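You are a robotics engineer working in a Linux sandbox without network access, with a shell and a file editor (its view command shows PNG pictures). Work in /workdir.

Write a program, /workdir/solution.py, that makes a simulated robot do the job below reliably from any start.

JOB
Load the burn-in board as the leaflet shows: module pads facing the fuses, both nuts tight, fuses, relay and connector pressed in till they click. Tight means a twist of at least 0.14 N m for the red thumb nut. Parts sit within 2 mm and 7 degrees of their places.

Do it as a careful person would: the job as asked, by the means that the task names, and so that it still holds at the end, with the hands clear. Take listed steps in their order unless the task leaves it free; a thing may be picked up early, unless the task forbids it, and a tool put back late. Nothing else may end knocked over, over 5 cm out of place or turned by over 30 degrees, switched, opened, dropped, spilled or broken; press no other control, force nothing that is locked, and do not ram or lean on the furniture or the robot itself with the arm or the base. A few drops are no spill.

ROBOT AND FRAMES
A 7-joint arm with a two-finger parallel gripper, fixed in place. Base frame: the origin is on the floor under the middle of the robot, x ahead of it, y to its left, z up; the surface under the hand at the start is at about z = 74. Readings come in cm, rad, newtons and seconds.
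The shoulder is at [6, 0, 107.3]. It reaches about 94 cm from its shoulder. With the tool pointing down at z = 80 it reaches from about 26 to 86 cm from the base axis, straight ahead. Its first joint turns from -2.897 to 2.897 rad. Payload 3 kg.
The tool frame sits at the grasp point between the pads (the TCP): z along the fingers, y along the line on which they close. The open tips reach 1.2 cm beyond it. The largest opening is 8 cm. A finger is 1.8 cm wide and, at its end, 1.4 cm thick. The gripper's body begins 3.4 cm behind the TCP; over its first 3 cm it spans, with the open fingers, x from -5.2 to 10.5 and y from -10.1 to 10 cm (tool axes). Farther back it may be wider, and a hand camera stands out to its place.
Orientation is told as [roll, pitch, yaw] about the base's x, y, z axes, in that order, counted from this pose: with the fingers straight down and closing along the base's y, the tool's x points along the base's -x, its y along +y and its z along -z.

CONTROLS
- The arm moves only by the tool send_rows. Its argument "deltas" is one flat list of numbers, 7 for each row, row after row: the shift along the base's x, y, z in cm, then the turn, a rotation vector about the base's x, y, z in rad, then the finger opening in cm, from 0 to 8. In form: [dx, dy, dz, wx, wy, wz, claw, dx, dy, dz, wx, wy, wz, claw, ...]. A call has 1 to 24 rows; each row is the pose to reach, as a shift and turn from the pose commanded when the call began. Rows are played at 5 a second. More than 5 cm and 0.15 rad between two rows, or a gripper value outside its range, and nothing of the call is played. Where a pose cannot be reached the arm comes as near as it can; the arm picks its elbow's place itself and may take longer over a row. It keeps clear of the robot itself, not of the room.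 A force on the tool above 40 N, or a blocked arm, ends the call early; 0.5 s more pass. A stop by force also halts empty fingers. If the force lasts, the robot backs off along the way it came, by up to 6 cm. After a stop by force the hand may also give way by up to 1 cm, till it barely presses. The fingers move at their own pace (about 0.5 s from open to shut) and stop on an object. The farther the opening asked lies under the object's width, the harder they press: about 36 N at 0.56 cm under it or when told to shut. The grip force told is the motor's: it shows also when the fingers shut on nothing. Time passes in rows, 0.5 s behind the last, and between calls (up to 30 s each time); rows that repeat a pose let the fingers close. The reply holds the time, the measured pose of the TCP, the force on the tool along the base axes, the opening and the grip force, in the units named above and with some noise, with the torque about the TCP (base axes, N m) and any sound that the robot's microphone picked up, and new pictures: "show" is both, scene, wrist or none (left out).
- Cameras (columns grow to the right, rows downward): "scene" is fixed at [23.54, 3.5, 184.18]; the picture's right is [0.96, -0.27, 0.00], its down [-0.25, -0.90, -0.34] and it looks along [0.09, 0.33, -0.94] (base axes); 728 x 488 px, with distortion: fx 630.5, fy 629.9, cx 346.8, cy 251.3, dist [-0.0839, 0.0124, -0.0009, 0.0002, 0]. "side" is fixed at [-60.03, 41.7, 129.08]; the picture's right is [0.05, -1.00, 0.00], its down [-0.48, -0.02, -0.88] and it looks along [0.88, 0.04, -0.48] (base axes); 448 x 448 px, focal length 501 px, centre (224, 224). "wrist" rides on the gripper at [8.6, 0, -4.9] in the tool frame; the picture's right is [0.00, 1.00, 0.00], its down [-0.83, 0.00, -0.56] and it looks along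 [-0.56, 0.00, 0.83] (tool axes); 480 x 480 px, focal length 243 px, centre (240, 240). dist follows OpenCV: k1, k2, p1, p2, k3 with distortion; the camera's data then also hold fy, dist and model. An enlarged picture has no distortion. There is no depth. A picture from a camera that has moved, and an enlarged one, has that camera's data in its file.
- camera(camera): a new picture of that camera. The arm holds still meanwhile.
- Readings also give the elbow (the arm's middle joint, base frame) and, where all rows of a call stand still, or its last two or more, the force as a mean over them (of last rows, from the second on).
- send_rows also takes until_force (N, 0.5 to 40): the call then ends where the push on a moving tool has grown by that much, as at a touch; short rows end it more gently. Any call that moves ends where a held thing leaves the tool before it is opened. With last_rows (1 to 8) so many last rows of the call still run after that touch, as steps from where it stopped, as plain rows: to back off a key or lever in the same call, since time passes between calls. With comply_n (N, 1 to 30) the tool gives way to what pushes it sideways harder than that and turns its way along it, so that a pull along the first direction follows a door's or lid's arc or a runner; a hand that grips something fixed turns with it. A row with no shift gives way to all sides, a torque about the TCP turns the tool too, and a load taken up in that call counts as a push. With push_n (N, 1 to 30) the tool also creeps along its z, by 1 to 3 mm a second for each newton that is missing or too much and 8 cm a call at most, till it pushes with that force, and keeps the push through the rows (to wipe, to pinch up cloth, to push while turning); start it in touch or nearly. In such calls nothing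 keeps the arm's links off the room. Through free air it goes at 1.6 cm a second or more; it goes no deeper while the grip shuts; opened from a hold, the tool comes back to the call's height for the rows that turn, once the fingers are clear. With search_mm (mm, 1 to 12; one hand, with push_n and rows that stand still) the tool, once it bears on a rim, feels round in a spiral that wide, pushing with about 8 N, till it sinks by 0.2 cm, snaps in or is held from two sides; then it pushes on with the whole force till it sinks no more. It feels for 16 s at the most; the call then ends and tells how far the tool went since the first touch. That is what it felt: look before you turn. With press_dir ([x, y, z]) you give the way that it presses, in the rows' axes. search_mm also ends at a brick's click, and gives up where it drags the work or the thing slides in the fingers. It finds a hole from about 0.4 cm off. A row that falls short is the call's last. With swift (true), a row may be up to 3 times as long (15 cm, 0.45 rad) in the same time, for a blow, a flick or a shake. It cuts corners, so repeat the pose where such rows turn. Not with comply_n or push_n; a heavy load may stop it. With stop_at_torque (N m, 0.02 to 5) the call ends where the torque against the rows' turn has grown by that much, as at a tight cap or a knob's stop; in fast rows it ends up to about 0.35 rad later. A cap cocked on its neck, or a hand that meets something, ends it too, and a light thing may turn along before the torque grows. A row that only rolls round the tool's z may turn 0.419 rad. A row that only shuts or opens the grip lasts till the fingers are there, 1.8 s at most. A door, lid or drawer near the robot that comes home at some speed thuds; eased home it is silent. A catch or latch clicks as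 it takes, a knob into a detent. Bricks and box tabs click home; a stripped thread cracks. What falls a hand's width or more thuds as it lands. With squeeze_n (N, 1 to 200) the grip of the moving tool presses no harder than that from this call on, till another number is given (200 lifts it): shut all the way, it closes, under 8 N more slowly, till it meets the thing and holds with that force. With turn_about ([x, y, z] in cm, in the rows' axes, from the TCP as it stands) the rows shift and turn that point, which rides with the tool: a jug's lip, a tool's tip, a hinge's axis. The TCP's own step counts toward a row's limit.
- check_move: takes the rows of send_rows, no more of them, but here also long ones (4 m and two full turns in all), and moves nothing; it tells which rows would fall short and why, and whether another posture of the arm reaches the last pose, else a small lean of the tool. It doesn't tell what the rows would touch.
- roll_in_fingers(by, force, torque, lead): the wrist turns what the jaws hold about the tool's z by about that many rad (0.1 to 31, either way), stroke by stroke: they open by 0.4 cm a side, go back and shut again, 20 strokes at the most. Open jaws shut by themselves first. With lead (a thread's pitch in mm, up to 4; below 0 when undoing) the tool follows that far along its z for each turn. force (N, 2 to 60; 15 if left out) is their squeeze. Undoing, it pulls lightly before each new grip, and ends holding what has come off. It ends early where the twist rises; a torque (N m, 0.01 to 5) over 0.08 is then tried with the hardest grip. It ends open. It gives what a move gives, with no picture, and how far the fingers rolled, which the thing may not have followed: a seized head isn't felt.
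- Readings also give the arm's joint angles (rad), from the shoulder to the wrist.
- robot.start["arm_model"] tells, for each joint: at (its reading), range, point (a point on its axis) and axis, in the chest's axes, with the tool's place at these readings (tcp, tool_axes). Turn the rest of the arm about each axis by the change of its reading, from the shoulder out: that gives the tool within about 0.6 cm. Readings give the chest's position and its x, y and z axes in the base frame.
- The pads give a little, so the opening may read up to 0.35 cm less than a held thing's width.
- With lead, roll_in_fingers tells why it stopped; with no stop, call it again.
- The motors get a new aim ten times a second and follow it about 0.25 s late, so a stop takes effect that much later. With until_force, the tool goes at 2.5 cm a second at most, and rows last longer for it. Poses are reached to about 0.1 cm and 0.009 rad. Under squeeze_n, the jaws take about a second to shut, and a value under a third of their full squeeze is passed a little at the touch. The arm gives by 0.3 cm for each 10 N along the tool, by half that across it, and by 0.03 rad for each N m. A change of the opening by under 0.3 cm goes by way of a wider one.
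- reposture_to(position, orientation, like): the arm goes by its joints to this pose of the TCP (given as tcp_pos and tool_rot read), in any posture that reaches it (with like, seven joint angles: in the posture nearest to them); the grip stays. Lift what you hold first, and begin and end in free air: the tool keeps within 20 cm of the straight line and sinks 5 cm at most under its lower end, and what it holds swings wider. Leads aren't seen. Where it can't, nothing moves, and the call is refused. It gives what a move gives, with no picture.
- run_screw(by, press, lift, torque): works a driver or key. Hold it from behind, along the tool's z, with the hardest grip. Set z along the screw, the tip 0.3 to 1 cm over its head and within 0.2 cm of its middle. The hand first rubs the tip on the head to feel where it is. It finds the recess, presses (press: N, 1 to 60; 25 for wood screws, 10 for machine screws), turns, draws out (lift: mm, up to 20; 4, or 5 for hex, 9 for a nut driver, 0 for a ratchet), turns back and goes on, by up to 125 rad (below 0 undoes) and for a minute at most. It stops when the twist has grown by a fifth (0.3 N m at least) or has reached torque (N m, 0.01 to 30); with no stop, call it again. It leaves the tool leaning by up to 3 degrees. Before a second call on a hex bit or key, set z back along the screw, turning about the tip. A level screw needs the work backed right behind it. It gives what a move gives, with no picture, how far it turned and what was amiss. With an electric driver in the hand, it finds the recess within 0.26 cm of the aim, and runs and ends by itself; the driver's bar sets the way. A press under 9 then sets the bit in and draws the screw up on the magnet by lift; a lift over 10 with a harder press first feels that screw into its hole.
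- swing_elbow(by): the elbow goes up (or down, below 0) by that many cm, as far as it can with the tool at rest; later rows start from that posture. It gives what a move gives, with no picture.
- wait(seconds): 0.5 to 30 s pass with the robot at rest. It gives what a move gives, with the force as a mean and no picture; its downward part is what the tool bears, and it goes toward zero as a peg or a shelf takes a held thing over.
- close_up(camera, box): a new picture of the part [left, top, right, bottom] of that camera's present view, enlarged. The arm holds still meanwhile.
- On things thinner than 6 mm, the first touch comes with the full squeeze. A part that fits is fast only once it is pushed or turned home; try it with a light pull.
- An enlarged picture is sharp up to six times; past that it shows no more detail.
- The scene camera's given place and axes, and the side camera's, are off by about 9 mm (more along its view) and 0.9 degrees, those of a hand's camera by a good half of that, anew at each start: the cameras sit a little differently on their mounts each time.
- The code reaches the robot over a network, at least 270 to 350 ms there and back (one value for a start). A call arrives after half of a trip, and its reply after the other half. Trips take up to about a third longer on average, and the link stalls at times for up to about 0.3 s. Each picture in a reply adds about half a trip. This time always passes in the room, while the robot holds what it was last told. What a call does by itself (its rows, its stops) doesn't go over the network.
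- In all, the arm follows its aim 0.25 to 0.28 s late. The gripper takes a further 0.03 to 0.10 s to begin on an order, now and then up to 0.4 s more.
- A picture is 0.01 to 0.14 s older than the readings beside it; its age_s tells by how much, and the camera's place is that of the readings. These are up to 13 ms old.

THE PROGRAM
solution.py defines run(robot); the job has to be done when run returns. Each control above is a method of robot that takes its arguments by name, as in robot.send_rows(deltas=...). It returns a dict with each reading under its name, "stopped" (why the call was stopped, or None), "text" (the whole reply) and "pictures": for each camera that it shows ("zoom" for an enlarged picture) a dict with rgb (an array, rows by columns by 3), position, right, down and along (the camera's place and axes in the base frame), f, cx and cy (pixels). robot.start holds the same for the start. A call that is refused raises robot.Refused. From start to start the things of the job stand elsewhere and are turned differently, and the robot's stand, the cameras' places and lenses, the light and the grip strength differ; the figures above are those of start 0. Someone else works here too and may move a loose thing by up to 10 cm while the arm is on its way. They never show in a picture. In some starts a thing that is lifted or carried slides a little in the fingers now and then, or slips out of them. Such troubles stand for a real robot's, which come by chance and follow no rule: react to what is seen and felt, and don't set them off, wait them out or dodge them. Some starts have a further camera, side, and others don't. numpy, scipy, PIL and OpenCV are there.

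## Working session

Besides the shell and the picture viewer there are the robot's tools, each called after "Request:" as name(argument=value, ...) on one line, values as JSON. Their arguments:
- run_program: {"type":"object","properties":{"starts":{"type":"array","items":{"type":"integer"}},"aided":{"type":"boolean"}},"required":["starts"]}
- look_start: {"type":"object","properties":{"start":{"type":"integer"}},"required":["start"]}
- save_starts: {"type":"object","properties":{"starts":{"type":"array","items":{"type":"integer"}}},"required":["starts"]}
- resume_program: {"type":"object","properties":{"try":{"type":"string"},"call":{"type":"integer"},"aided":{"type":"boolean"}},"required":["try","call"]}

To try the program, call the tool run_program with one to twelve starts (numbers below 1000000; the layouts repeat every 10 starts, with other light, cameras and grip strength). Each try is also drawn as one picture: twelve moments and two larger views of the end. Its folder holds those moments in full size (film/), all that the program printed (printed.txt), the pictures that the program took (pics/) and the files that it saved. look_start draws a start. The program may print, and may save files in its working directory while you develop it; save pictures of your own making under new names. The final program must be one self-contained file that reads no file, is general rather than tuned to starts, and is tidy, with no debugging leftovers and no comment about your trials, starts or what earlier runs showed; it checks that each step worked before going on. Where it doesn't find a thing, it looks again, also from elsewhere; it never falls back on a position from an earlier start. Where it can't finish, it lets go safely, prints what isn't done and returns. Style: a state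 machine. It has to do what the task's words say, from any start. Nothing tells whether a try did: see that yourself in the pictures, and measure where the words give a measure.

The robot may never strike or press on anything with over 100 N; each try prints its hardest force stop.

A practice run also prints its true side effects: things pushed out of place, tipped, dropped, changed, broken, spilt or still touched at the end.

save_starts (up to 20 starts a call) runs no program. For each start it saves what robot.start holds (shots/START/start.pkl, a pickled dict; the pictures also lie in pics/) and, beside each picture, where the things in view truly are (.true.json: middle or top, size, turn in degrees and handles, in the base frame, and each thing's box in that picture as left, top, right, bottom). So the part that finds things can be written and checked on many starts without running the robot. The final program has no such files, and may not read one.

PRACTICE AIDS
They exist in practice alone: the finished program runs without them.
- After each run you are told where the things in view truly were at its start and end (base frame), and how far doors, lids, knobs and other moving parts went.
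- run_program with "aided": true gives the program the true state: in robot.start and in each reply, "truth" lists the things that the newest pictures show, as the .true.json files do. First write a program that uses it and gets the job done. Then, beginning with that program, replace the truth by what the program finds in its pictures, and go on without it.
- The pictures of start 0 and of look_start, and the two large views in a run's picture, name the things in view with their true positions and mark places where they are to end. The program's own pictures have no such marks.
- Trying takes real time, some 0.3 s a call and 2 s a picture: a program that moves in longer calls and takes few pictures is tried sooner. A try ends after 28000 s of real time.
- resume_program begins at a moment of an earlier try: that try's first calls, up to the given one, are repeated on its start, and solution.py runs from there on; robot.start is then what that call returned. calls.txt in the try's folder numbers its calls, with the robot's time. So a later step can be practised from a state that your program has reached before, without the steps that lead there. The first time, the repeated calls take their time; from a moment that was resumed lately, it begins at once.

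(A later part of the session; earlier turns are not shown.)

View /workdir/pics/a.png

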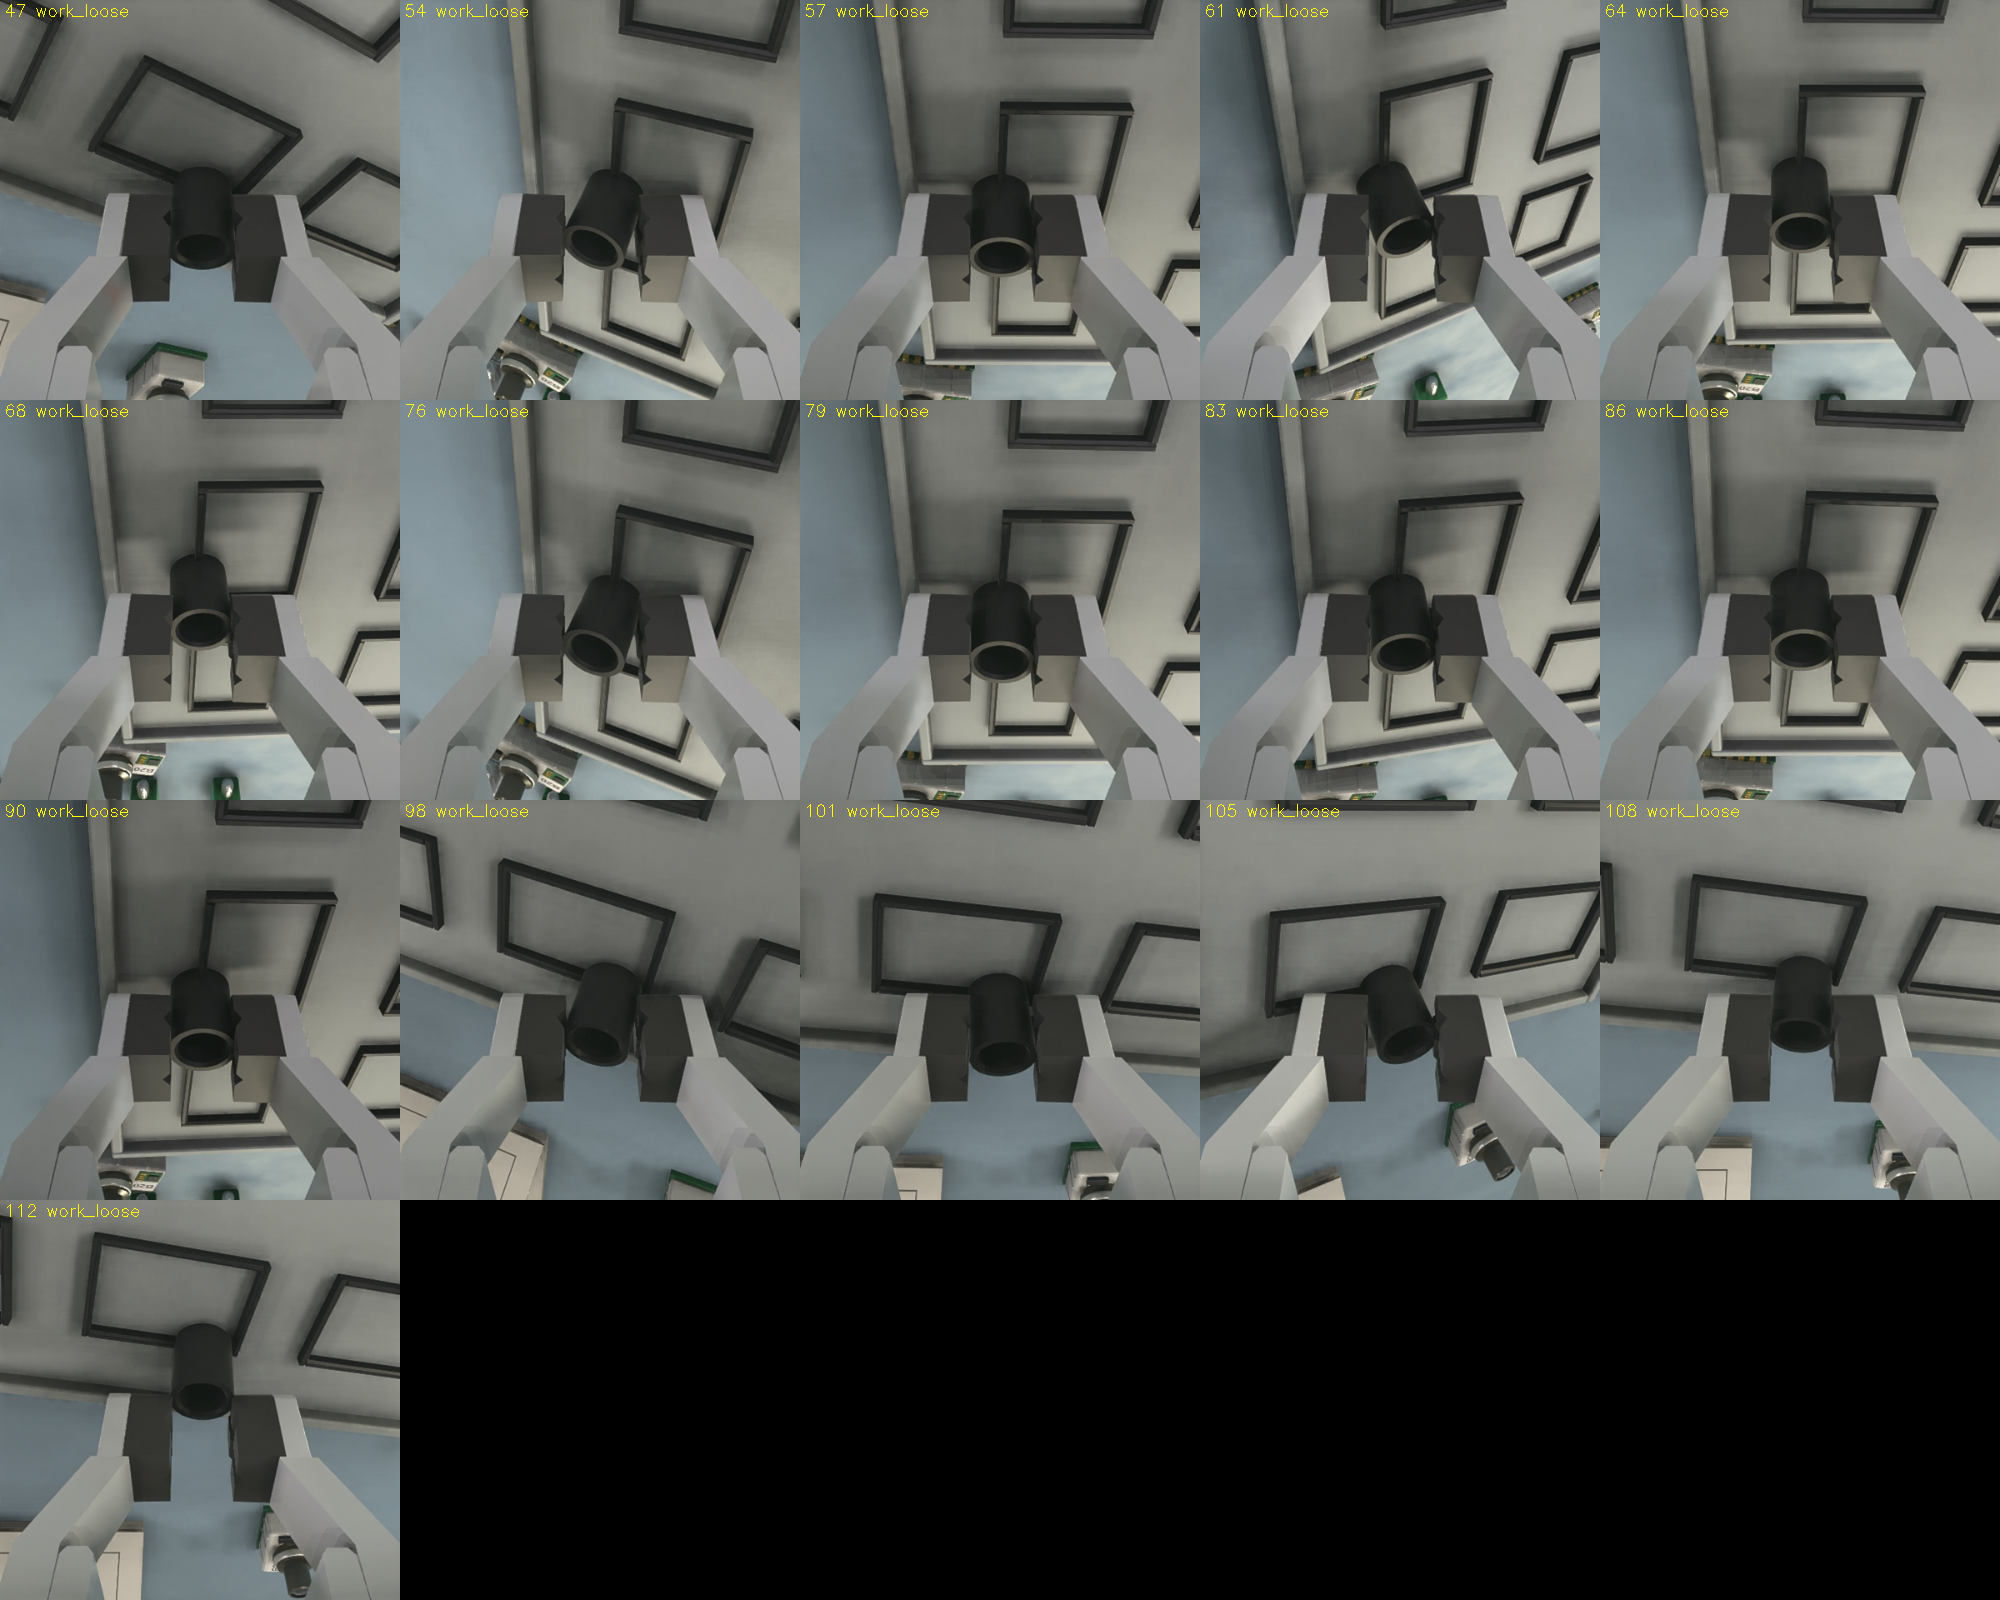

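```bash
cd /workdir && ls && ls dev runs && wc -l src/*
```

```text
dev
pics
runs
shots
solution.py
src
start0
dev:
B.pkl
base.py
build.py
cal0.py
cal_009_start2.pkl
cal_009_start3.pkl
cal_010_start0.pkl
cal_010_start1.pkl
cal_010_start4.pkl
cal_010_start5.pkl
cal_010_start6.pkl
cal_010_start7.pkl
cal_010_start8.pkl
cal_010_start9.pkl
common.py
dropdata.py
ed.py
hook.py
l.sh
lg.sh
meas.py
meas2.py
mont.py
mosaic.py
mounts.pkl
ortho.py
rec.py
src_0500
st.py
t1.py
t10.py
t11.py
t12.py
t13.py
t14.py
t15.py
t16.py
t17.py
t18.py
t19.py
t2.py
t20.py
t21.py
t22.py
t3.py
t30.py
t31.py
t32.py
t33.py
t34.py
t35.py
t36.py
t37.py
t38.py
t39.py
t4.py
t40.py
t41.py
t42.py
t43.py
t44.py
t45.py
t46.py
t5.py
t6.py
t7.py
t8.py
t9.py
v1.py
v2.py
v3.py
v4.py
v5.py
v6.py
v7.py
v8.py
v9.py
world0.pkl
world1.pkl
world2.pkl
world3.pkl
world4.pkl
world5.pkl
world6.pkl
world7.pkl
world8.pkl
world9.pkl
x_drop.py
x_e1.py
x_jam.py
x_jam2.py
x_late.py
x_swing.py

runs:
002_start2
003_start2
004_start2
005_start2
006_start2
007_start2
008_start2
008_start3
009_start2
009_start3
010_start0
010_start1
010_start4
010_start5
010_start6
010_start7
010_start8
010_start9
011_start1
012_start1
013_start1
014_start1
015_start22
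016_start27
017_start27
018_start28
019_start38
020_start26
021_start20
022_start30
023_start36
024_start40
025_start48
026_start48
027_start48
   204 src/10_geometry.py
   236 src/20_models.py
   341 src/30_vision.py
   269 src/35_world.py
   206 src/40_arm.py
   195 src/45_plan.py
   592 src/50_job.py
  2043 total
```

```bash
cd /workdir && cat src/50_job*
```

```text
# ----------------------------------------------------------------------------------------- job

# Stations for the hand camera: its place in the board's frame, and the hand's yaw, pitch and roll.
OVERVIEW = ((0, -13, 43), 0, 0.2, 0)
CALIBRATION = [((0, 0, 30), 0, 0.55, 0), ((-14, -3, 24), -1.4, 0, 0), ((-16, -14, 28), 0, 0, 0),
               ((0, -10, 26), 0, 0, -0.5), ((0, -9, 17), 0, 0, 0), ((0, -10, 26), 0, 0, 0.5),
               ((16, -14, 28), 0, 0, 0), ((14, -3, 24), 1.4, 0, 0)]
# Where a part is to lie in the tool's frame for the first and for the second of its close-ups.
CLOSE_UPS = [[(7, 0, 11), (4, 7, 11), (4, -7, 11)], [(0, 0, 6), (0, 0, 10)]]
PLATE_WEIGHT = 2.2
# How far a held part is likely to be off, along and about the tool's axes: as a rule, and after a swing.
HELD_SPREAD = np.array([0.08, 0.08, 0.06, 0.005, 0.025, 0.005])
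SWUNG_SPREAD = np.array([0.2, 0.06, 0.2, 0.005, 0.15, 0.005])
NUT_LEAD = 0.1 / (2 * np.pi)  # cm for each rad
NUT_GRIP, NUT_OPENING = 1.55, 3.0  # the TCP's height over a nut's foot, and the opening that clears the nut
STROKE_START = -3.4  # the last joint's angle before a stroke on a nut
QUICK_STROKE, SLOW_STROKE = (5.3, ROW_ROLL), (1.5, 0.07)  # the longest turn in one grip, and its turn a row
NUT_STEP = 0.025  # rad between two readings of the twist
PRISE_ANGLE = 0.3
PRESS_FORCES = (12, 22, 30)
LIGHT_PINCH, FULL_SQUEEZE = 3, 200
TRIES_A_STEP = 10


class Setback(Exception):
    """Something has not worked; the job goes on by freeing the hand and looking again."""


class Job:
    """The state machine: each state is a method that acts and returns the next state."""

    def __init__(self, robot):
        self.arm = Arm(robot)
        self.world = self.planner = None
        self.done = {}  # the parts that are set in, by the slot's name
        self.slot = self.part = self.move = self.seat = None
        self.held = None  # the pose, in the tool's frame, of the part in the hand
        self.taken_at = self.taken_width = None  # the tool's pose and opening when it closed on that part
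        self.onward = None  # the state that follows the pick
        self.tries = self.surveys = 0

    def run(self, state):
        while state:
            try:
                state = state()
            except (Setback, self.arm.robot.Refused, ArithmeticError, LookupError, ValueError, cv2.error) as setback:
                print(f"{self.slot.name if self.slot else 'setting up'}: {setback}")
                self.tries += 1
                state = None if state == self.finish else self.recover if self.tries < 2 * TRIES_A_STEP else self.finish

    # ---- getting about

    def replan(self, but=None):
        self.planner = Planner(self.arm.kinematics, self.world.terrain(but))

    @property
    def holding(self):
        return self.held is not None and self.arm.width > 0.6 * self.taken_width

    def check(self, stopped):
        """Make sure that a move has run to its end, with the part still in the hand."""
        if self.held is not None and not self.holding:
            raise Setback("the part has slipped out of the fingers")
        if stopped:
            raise Setback(stopped)

    def travel(self, goal):
        """Take the tool through free air to a pose."""
        arm, joints = self.arm, self.planner.joints(goal)
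        if joints is None:
            raise Setback("out of reach")
        cargo = () if self.held is None else self.held @ self.part.kind.points
        for _ in range(2):
            start, end = arm.waypoint(arm.aim, arm.joints), arm.waypoint(goal, joints)
            self.check(arm.through(self.planner.route(start, end, cargo)))
            if np.abs(arm.pose.step_to(goal) * (1, 1, 1, 15, 15, 15)).max() < 1.2:
                return
        raise Setback("the arm fell short")

    def view_from(self, point, poses):
        pose = self.planner.vantage(point, poses)
        if pose is None:
            raise Setback("no place to look from")
        if self.held is None:
            self.arm.opening = 8.0
        self.travel(pose)

    def come_down(self, goal, height):
        """Line the open fingers up at a height over a pose, and lower them to it by feel."""
        arm, above = self.arm, goal.raised(height)
        self.check(arm.line(above, 1.0))
        arm.settle(above, 0.08)
        if not arm.shift(goal.pos[2] + 0.3 - arm.pose.pos[2], 0.5, until_force=4):
            arm.shift(goal.pos[2] - arm.pose.pos[2] - 0.05, 0.2, until_force=3)
        if arm.pose.pos[2] - goal.pos[2] > 0.25:
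            raise Setback("the fingers came down on something")

    def go_to_station(self, eye, yaw, pitch, roll, subject=(0, 0, 0)):
        board = self.world.board
        rot = tool_rotation(heading(board.rot[:, 1]) + yaw) @ turn((roll, pitch, 0))
        self.view_from(board @ subject, [Pose(board @ eye - rot @ CAMERA.pos, rot)])

    # ---- states: finding things

    def find_board(self):
        """Find the board roughly, in the scene picture or else by looking round from the hand."""
        score, board = spot_board(View(self.arm.robot.camera(camera="scene")["pictures"]["scene"]))
        guesses = [board] if score > 0.2 else []
        guesses += [flat_pose(6 + 50 * np.cos(azimuth), 50 * np.sin(azimuth), TABLE_GUESS + 8, azimuth - np.pi / 2)
                    for azimuth in (0, 0.8, -0.8, 1.6, -1.6)]
        for guess in guesses:
            self.world = World(guess)
            self.replan()
            self.go_to_station(*OVERVIEW)
            view = self.arm.look()
            score, board = spot_board(view)
            if score > 0.3:
                self.world = World(board)
                self.arm.gain = self.arm.gain * white_balance(view, board)
                return self.calibrate
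        raise Setback("the board is not in sight")

    def calibrate(self):
        """Work out how the hand camera sits, from views of the board."""
        self.replan()
        views = []
        for station in CALIBRATION:
            self.go_to_station(*station)
            views.append(self.arm.look(self.world.board.pos, 16))
        result = calibrate(views, self.world.board)
        if result is None:
            raise Setback("the camera could not be calibrated")
        self.arm.mount, self.world = result[0], World(result[1])
        return self.survey

    def survey(self):
        """Look over the whole table, each time from other places, and find all that is loose."""
        world, arm, round_ = self.world, self.arm, self.surveys
        self.surveys += 1
        self.replan()
        self.go_to_station(*OVERVIEW)
        views = [arm.look()]
        if not world.find_board(views[0]):
            raise Setback("the board is not where it was")
        if self.done:
            views.append(arm.look(world.board.pos, 15))
            world.drop_absent(views[-1])
            self.done = {name: part for name, part in self.done.items() if part in world.parts}
        for x in (-28, 28):
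            aside = (0, 9, -9)[round_ % 3]
            self.go_to_station((x + aside, -7, 45 - abs(aside)), aside * 0.04, 0.25, 0, (x, 0, 0))
            views.append(arm.look())
            views += [arm.look(world.board @ (x + dx, y, -1), 18) for dx in (-14, 14) for y in (-12, 13)]
        if not world.find_fixtures(views):
            raise Setback("a tray or the leaflet is not in sight")
        world.parts = [part for part in world.parts if part.installed]
        world.find_parts(views)
        world.find_clutter(views)
        return self.choose

    def look_nearby(self):
        """Look for a part round the place where it was last seen."""
        place = self.world.ground.floor(self.part.middle)
        if self.part in self.world.parts:
            self.world.parts.remove(self.part)
        self.replan()
        rot = tool_rotation(self.arm.kinematics.azimuth(place))
        self.view_from(place, [Pose(place - rot @ (0, 0, 28), rot)])
        self.world.find_parts([self.arm.look(), self.arm.look(place, 14)])
        return self.survey if self.world.missing(self.part.kind) else self.choose

    # ---- states: one part after the other

    def target(self):
        """The pose that the part is to have in its slot."""
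        seat = self.world.board @ self.slot.pose
        if self.slot.kind is HOOD:
            module = self.done[self.slot.name.replace("hood", "module")]
            seat = Pose(np.r_[(module.pose @ (LENS, 0, 2))[:2], seat.pos[2]], seat.rot)
        return seat

    def plan(self, part, staging):
        """The best move for a part into the slot, or else, if allowed, to a better place."""
        self.replan(but=part)
        kind, facing = part.kind, self.arm.aim.rot[:, 0]
        targets = [(self.target() @ same, 0) for same in kind.symmetries]
        move, self.onward = self.planner.plan(kind, kind.holds, part.pose, targets, facing, kind.max_lean), self.carry
        if not move and kind in FUSES.values():
            move, self.onward = self.planner.pinching(kind, part.pose, self.target()), self.swing_upright
        if not move and staging:
            move, self.onward = self.planner.staging(kind, part.pose, facing), self.lay_down
        return move

    def choose(self):
        """Take the leaflet's next step, and the part that is easiest to get for it."""
        slot = next((slot for slot in STEPS if slot.name not in self.done), None)
        self.part = self.seat = None
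        if slot is not self.slot:
            self.slot, self.tries = slot, 0
        if slot is None or self.tries >= TRIES_A_STEP:
            return self.finish
        if isinstance(slot, Twist):
            return self.reach_nut
        choices = []
        parts = self.world.loose(slot.kind)
        for part in [part for part in parts if self.world.on_board(part) and part.troubles < 3] or parts:
            move = self.plan(part, staging=False)
            choices.append(((move.cost if move else 10) + 3 * part.troubles, len(choices), part, move))
            if choices[-1][0] < 0.5:
                break
        if not choices:
            self.tries += 1
            return self.survey
        self.part, self.move = min(choices)[2:]
        return self.inspect

    def inspect(self):
        """Place the part exactly from two close-ups, and plan its move."""
        part, arm = self.part, self.arm
        yaw = lean_and_yaw((part.pose @ self.move.grasp).rot)[1] if self.move else arm.kinematics.azimuth(part.middle)
        rot, radius = tool_rotation(yaw), part.kind.shape.radius
        self.replan()
        views = []
        for offsets in CLOSE_UPS:
            self.view_from(part.middle, [Pose(part.middle - rot @ (offset + EZ * (radius - 1.5)), rot) for offset in offsets])
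            views.append(arm.look(part.middle, radius + 2))
        if not self.world.locate(part, views):
            self.world.refuted.append(part)
            raise Setback("the part is not where it was seen")
        self.move = self.plan(part, staging=True)
        if not self.move:
            raise Setback("no room to take the part")
        self.seat = None if self.onward == self.lay_down else self.world.board.inv @ self.move.target
        return self.pick

    def pick(self):
        """Come down round the part, close on it and lift it."""
        arm, part, hold = self.arm, self.part, self.move.hold
        goal = part.pose @ self.move.grasp
        height = (part.pose @ part.kind.points)[:, 2].max() + 0.8 - (goal @ finger_points(hold.width))[:, 2].min()
        self.replan()
        arm.opening = hold.width + PLAY
        self.travel(goal.raised(height + 1.5))
        self.come_down(goal, height)
        self.replan(but=part)
        self.close_on_part()
        self.check(arm.shift(2.0, 0.7))
        return self.work_loose if self.overloaded() else self.onward

    def close_on_part(self):
        """Shut the fingers, which draws the part to their middle."""
        arm, hold = self.arm, self.move.hold
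        arm.grip(0)
        if not -hold.give < arm.width - hold.width < 0.25:
            raise Setback(f"the fingers closed to {arm.width:.2f} cm, not on the part")
        self.taken_at, self.taken_width = arm.pose, arm.width
        held = arm.pose.inv @ self.part.pose
        held = held.swung(align(held.rot @ hold.axis, EY * np.sign(held.rot[1] @ hold.axis)), held @ hold.centre)
        self.held = held.shifted(-EY * (held @ hold.centre)[1])

    def overloaded(self):
        """Whether more than the part hangs on the fingers."""
        arm, weight = self.arm, EZ * PLATE_WEIGHT * (self.part.kind is PLATE)
        if np.linalg.norm(arm.force + weight) < 1.4:
            return False
        arm.call("wait", seconds=0.5)
        return np.linalg.norm(arm.force + weight) > 1.2

    def work_loose(self):
        """Prise off a part that has caught on its tray: take it at its foot, and rock it over one finger tip."""
        arm = self.arm
        for side in (1, -1):
            arm.line(self.taken_at, 0.5, until_force=8)
            self.held = None
            arm.grip(self.move.hold.width + PLAY)
            arm.shift(-0.8, 0.1, until_force=2)
            self.close_on_part()
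            down = self.taken_at
            rocked = down.swung(turn(down.rot[:, 0] * side * PRISE_ANGLE), down @ (0, side * (arm.width / 2 + 1.4), TIP))
            if self.planner.terrain.intrusion(rocked @ HAND, 0.8) < 0:
                self.check(arm.line(rocked, 0.06, push_n=8, press_dir=[0, 0, -1]))
                self.check(arm.shift(0.8, 0.3))
                self.check(arm.line(down.raised(2), 0.5))
                if not self.overloaded():
                    return self.onward
        self.set_down(self.taken_at)
        raise Setback("the part is caught on something")

    def lay_down(self):
        """Lay the part down at a better place."""
        self.travel((self.move.target @ self.held.inv).raised(2.5))
        self.set_down(self.move.target @ self.held.inv)
        self.tries += 0.5
        return self.choose

    def look_in_hand(self, guesses=None, spread=HELD_SPREAD):
        """See how the part sits in the fingers, where it may have slid down; gives the picture."""
        arm, part = self.arm, self.part
        down = unit(EZ - arm.pose.rot[2])
        guesses = guesses or [self.held.shifted(down * slide) for slide in (0, 0.3, 0.6, 0.9)]
        view = arm.look(arm.pose @ self.held @ part.kind.shape.middle, max(part.kind.shape.radius + 1, 5.5))
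        part.pose = view.tool @ self.held
        if not self.world.locate_in_hand(part, view, [view.tool @ guess for guess in guesses], spread):
            raise Setback("the part does not sit well in the fingers")
        self.held = view.tool.inv @ part.pose
        return view

    def set_down(self, goal):
        """Lower the held part till it touches, about at a pose of the tool, and let it go."""
        arm = self.arm
        if not arm.line(arm.aim.nudged(arm.pose.step_to(goal.raised(0.5))), 0.5, until_force=3):
            arm.settle(goal.raised(0.5), 0.15)
            arm.shift(-1.5, 0.1, until_force=2)
        self.let_go()

    def let_go(self):
        arm = self.arm
        self.part.pose, self.held = arm.pose @ self.held, None
        arm.grip(self.move.hold.width + PLAY)
        self.check(arm.play([arm.aim.raised(height) for height in (0.4, 0.9, 1.5, 3, 5.5)]))

    def swing_upright(self):
        """Hook the fuse's blade under the plate's edge, and draw it round that till it points down."""
        arm, world = self.arm, self.world
        rot = tool_rotation(heading(world.board.rot[:, 1]))

        def station(y, z):
            return Pose(world.board @ (PLATE_EDGE + (0, y, z)) - rot @ (self.held @ PIVOT), rot)

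        self.travel(station(*SWING[0]).raised(1.5))
        if not world.track_board(self.look_in_hand()):
            raise Setback("the board is not where it was")
        arm.play([arm.aim.nudged(arm.pose.step_to(station(*SWING[0])))], squeeze_n=LIGHT_PINCH)
        for y, z in SWING[1:]:
            self.check(arm.line(station(y, z), 0.3, until_force=8))
        arm.play([arm.aim] * 2, squeeze_n=FULL_SQUEEZE)
        self.held = self.held.swung(align(self.held.rot[:, 2], -EZ), self.held @ PIVOT).shifted(SWING_SLIP)
        self.check(arm.line(station(-3, 1.8)))
        self.look_in_hand([self.held.swung(turn(EY * lag * DEG), self.held @ PIVOT).shifted(EZ * slide)
                           for lag in range(-45, 16, 10) for slide in (0, 0.2)], SWUNG_SPREAD)
        if angle_between(self.held.rot[:, 2], -EZ) > 26 * DEG:
            raise Setback("the fuse has not come upright")
        return self.carry

    def carry(self):
        """Bring the part over its slot, and see how it sits in the hand and where the board is."""
        self.travel(self.seated.raised(self.slot.depth + 3))
        self.check(self.arm.shift(-1.5, 0.5, until_force=5))
        if self.world.track_board(self.look_in_hand()):
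            return self.insert
        self.tries += 1
        return self.follow_board if self.tries < TRIES_A_STEP else self.put_back

    def follow_board(self):
        """Find the board again, with or without a part in the hand."""
        self.replan(but=self.part)
        self.go_to_station(*OVERVIEW)
        if not self.world.find_board(self.arm.look()):
            raise Setback("the board is not in sight")
        self.replan(but=self.part)
        return self.choose if self.held is None else self.carry

    @property
    def seated(self):
        """The tool's pose with the held part in its slot."""
        return self.world.board @ self.seat @ self.held.inv

    def insert(self):
        """Lower the part into its slot, feeling for the mouth if it does not go straight in."""
        arm, slot, seated = self.arm, self.slot, self.seated
        mouth = seated.raised(slot.depth + 0.3)
        self.check(arm.line(arm.aim.nudged(arm.pose.step_to(mouth)), 0.5, until_force=5))
        arm.settle(mouth, 0.08 if slot.kind.round else 0.05, tries=3)
        arm.snapped = False
        arm.shift(seated.pos[2] - 0.2 - arm.pose.pos[2], 0.2, until_force=5)
        self.check(None)
        if arm.pose.pos[2] - seated.pos[2] > slot.entered:
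            arm.bear_down(8, search_mm=4)
        if arm.pose.pos[2] - seated.pos[2] > slot.entered and not arm.snapped:
            raise Setback("the part does not go in")
        if slot.kind is NUT:
            return self.start_nut
        if slot.clicks:
            return self.press
        self.let_go()
        return self.verify

    def start_nut(self):
        """Leave the nut standing on its stud, with the open fingers round it."""
        arm, nut = self.arm, self.part
        nut.pose, self.held = arm.pose @ self.held, None
        arm.grip(NUT_OPENING)
        self.check(arm.line(Pose(nut.pose.pos + EZ * NUT_GRIP, tool_rotation(lean_and_yaw(arm.aim.rot)[1])), 0.5))
        self.look_at_nut(nut)
        if self.gap(nut) > 0.85:
            raise Setback("the nut has not gone onto its stud")
        return self.accept

    def look_at_nut(self, nut):
        """See how far a nut stands over the plate, looking from the front of the board."""
        arm, world = self.arm, self.world
        yaw = nearest_turn(heading(world.board.rot[:, 1]), arm.kinematics.azimuth(nut.middle))
        swing = yaw - arm.waypoint(arm.aim, arm.joints).yaw
        if abs(swing) > 0.6 or arm.opening < NUT_OPENING:
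            self.check(arm.roll(swing, NUT_OPENING))
        view = arm.look(nut.middle, 5.5)
        world.track_board(view)
        seat = min((world.board @ (x, y, PLATE_TOP) for x, y in STUDS), key=lambda seat: np.linalg.norm(seat - nut.middle))
        start = Pose(np.r_[seat[:2], max(nut.pose.pos[2], seat[2])], world.board.rot)
        pose, share = world.fit_on_axis(nut, view, start)
        print("gap", round(pose.pos[2] - seat[2], 3), share)
        if share < 0.3:
            raise Setback("the nut is not seen on its stud")
        nut.pose = Pose(np.r_[seat[:2], pose.pos[2]], start.rot)

    def reach_nut(self):
        """Put the open fingers round a nut on its stud, unless they are there."""
        arm, nut = self.arm, self.done[self.slot.nut]
        if np.linalg.norm(arm.pose.pos - nut.pose.pos - EZ * NUT_GRIP) > 0.5:
            rot = tool_rotation(heading(self.world.board.rot[:, 1]))
            arm.opening = NUT_OPENING
            self.replan()
            self.travel(Pose(nut.pose.pos + EZ * (NUT_GRIP + 2.5), rot))
            self.look_at_nut(nut)
            self.come_down(Pose(nut.pose.pos + EZ * NUT_GRIP, rot), 1.5)
        return self.run_down

    def stroke(self, nut, angle, pace, torque):
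        """Take a new grip on a nut and turn it; tells whether the twist has risen to the torque."""
        arm = self.arm
        self.check(arm.roll(min(arm.joints[6] - STROKE_START, angle + 0.3), NUT_OPENING))
        astray = nut.pose.pos + EZ * (NUT_GRIP - NUT_LEAD * angle) - arm.pose.pos
        stopped = arm.roll(-angle, 0, shift=0.7 * astray, pace=pace, stop_at_torque=torque)
        if stopped and "torque" in stopped:
            return True
        self.check(stopped)
        nut.pose = nut.pose.raised(-NUT_LEAD * angle)
        return False

    def gap(self, nut):
        return (self.world.board.inv @ nut.pose.pos)[2] - PLATE_TOP

    def run_down(self):
        """Spin the nut down its stud, by as many turns as it stands over the plate."""
        nut, (longest, pace), bears = self.done[self.slot.nut], QUICK_STROKE, False
        for _ in range(4):
            if self.gap(nut) < (0.2 if bears else 0.06):
                return self.tighten if self.slot.torque else self.leave_nut
            angle = self.gap(nut) / NUT_LEAD
            strokes = int(np.ceil(angle / longest))
            bears = any(self.stroke(nut, angle / strokes, pace, 0.12) for _ in range(strokes))
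            self.look_at_nut(nut)
        raise Setback("the nut does not run down")

    def tighten(self):
        """Turn the nut on, slowly, till the twist has risen to the step's torque and stays there."""
        nut, torque = self.done[self.slot.nut], self.slot.torque
        if not any(self.stroke(nut, *SLOW_STROKE, torque) and self.draw_up(torque) for _ in range(10)):
            raise Setback("the nut does not come tight")
        self.look_at_nut(nut)
        if self.gap(nut) > 0.2:
            raise Setback("the nut has stuck over the plate")
        return self.leave_nut

    def draw_up(self, torque):
        """Turn a gripped nut by small steps; tells whether the twist, read at rest, reaches the torque."""
        for _ in range(15):
            self.check(self.arm.play([self.arm.aim.nudged(-NUT_STEP * FREE[5])]))
            if self.arm.reading["ft_torque"][2] >= torque:
                return True
        return False

    def leave_nut(self):
        self.arm.opening = NUT_OPENING
        self.check(self.arm.play([self.arm.aim.raised(height) for height in (0, 1.2, 3.5)]))
        self.done[self.slot.name] = self.done[self.slot.nut]
        return self.choose

    def press_till_snap(self, home):
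        """Push down, harder and harder, till the part is heard to snap in or the tool sinks past a pose."""
        arm = self.arm
        for force in PRESS_FORCES:
            if not arm.snapped and arm.pose.pos[2] > home.pos[2] - 0.2:
                arm.bear_down(force)
        arm.bear_down(1)

    def press(self):
        """Press the held part home."""
        self.press_till_snap(self.seated)
        self.let_go()
        return self.verify if self.arm.snapped else self.look_at_slot

    def press_on_top(self):
        """Press a part that stands in its holder home with the shut fingers, which cannot cock it."""
        arm, seat = self.arm, self.world.board @ self.seat
        top = (seat @ self.part.kind.points)[:, 2].max()
        touch = Pose(np.r_[seat.pos[:2], top + TIP], tool_rotation(heading(self.world.board.rot[:, 1])))
        arm.grip(0)
        self.check(arm.line(touch.raised(1.5), 1.5))
        arm.settle(touch.raised(1.5), 0.08)
        arm.shift(-1.7, 0.3, until_force=5)
        self.press_till_snap(touch)
        self.check(arm.shift(5, 1.5))
        arm.grip(NUT_OPENING)
        return self.verify

    def verify(self):
        """See that the part sits in its slot; one that has not been heard to snap in has to sit right down."""
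        world, part = self.world, self.part
        view = self.arm.look(part.middle, max(part.kind.shape.radius + 1, 5.5))
        world.track_board(view)
        seat = world.board @ self.seat
        part.pose, share = fit([view], part.kind.shape, seat, SLIDING, others=world.things(but=part))
        part.snap = f"{(seat.step_to(part.pose)[:3] @ world.board.rot).round(2)}"
        part.share = share
        leeway = 0.07 if self.slot.clicks and not self.arm.snapped else 0.25
        if share < 0.35 or part.kind.difference(seat, part.pose)[0] > leeway:
            raise Setback("the part does not sit in its place")
        return self.accept

    def accept(self):
        self.world.install(self.part)
        self.done[self.slot.name] = self.part
        return self.choose

    # ---- states: clearing up

    def recover(self):
        """Draw the hand up, put back what it still holds, and look again."""
        arm = self.arm
        arm.play([arm.aim], squeeze_n=FULL_SQUEEZE)
        if self.holding and self.tries < TRIES_A_STEP + 3 and not arm.shift(2.5, 0.3, until_force=6):
            return self.put_back
        self.free_hand()
        if self.slot is None:
            return self.survey if self.surveys else self.find_board
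        if self.part is None:
            return self.follow_board
        self.part.troubles += 1
        if self.seat and np.linalg.norm(self.part.pose.pos - self.world.board @ self.seat.pos) < 6:
            return self.look_at_slot
        return self.look_nearby if self.part.troubles % 3 else self.survey

    def look_at_slot(self):
        """See whether a part that has left the fingers over its slot has gone into it."""
        world, part, slot = self.world, self.part, self.slot
        seat, rot = world.board @ self.seat, tool_rotation(heading(world.board.rot[:, 1]))
        self.replan()
        self.view_from(seat.pos, [Pose(seat.pos + EZ * (part.kind.shape.radius / 2 + 8), rot)])
        view = self.arm.look(seat @ part.kind.shape.middle, max(part.kind.shape.radius + 1, 5.5))
        world.track_board(view)
        seat = world.board @ self.seat
        pose, share = world.fit_on_axis(part, view, seat.raised(slot.entered / 2))
        offset = pose.pos - seat.pos
        if share < 0.4 or np.linalg.norm(offset[:2]) > 0.2 or not -0.15 < offset[2] < slot.entered or part.troubles > 4:
            self.seat = None
            return self.look_nearby
        part.pose = pose
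        if slot.kind is NUT:
            return self.accept
        return self.press_on_top if slot.clicks else self.verify

    def free_hand(self):
        arm = self.arm
        if self.held is not None:
            self.part.pose, self.held = arm.pose @ self.held, None
        if arm.opening < arm.width + 0.1 and arm.width > 0.2:
            arm.grip(arm.width + PLAY)
        arm.shift(4, 0.8, until_force=10)

    def put_back(self):
        """Put the part back where it was taken from."""
        self.travel(self.taken_at.raised(3))
        self.set_down(self.taken_at)
        self.part.troubles += 1
        return self.look_nearby

    def finish(self):
        """Tell what is not done, and draw the hand away."""
        for slot in STEPS:
            if slot.name not in self.done:
                print(f"not done: {slot.name}")
        if self.holding:
            self.arm.shift(-15, 0.5, until_force=4)
        self.free_hand()


def run(robot):
    job = Job(robot)
    job.run(job.find_board)
```

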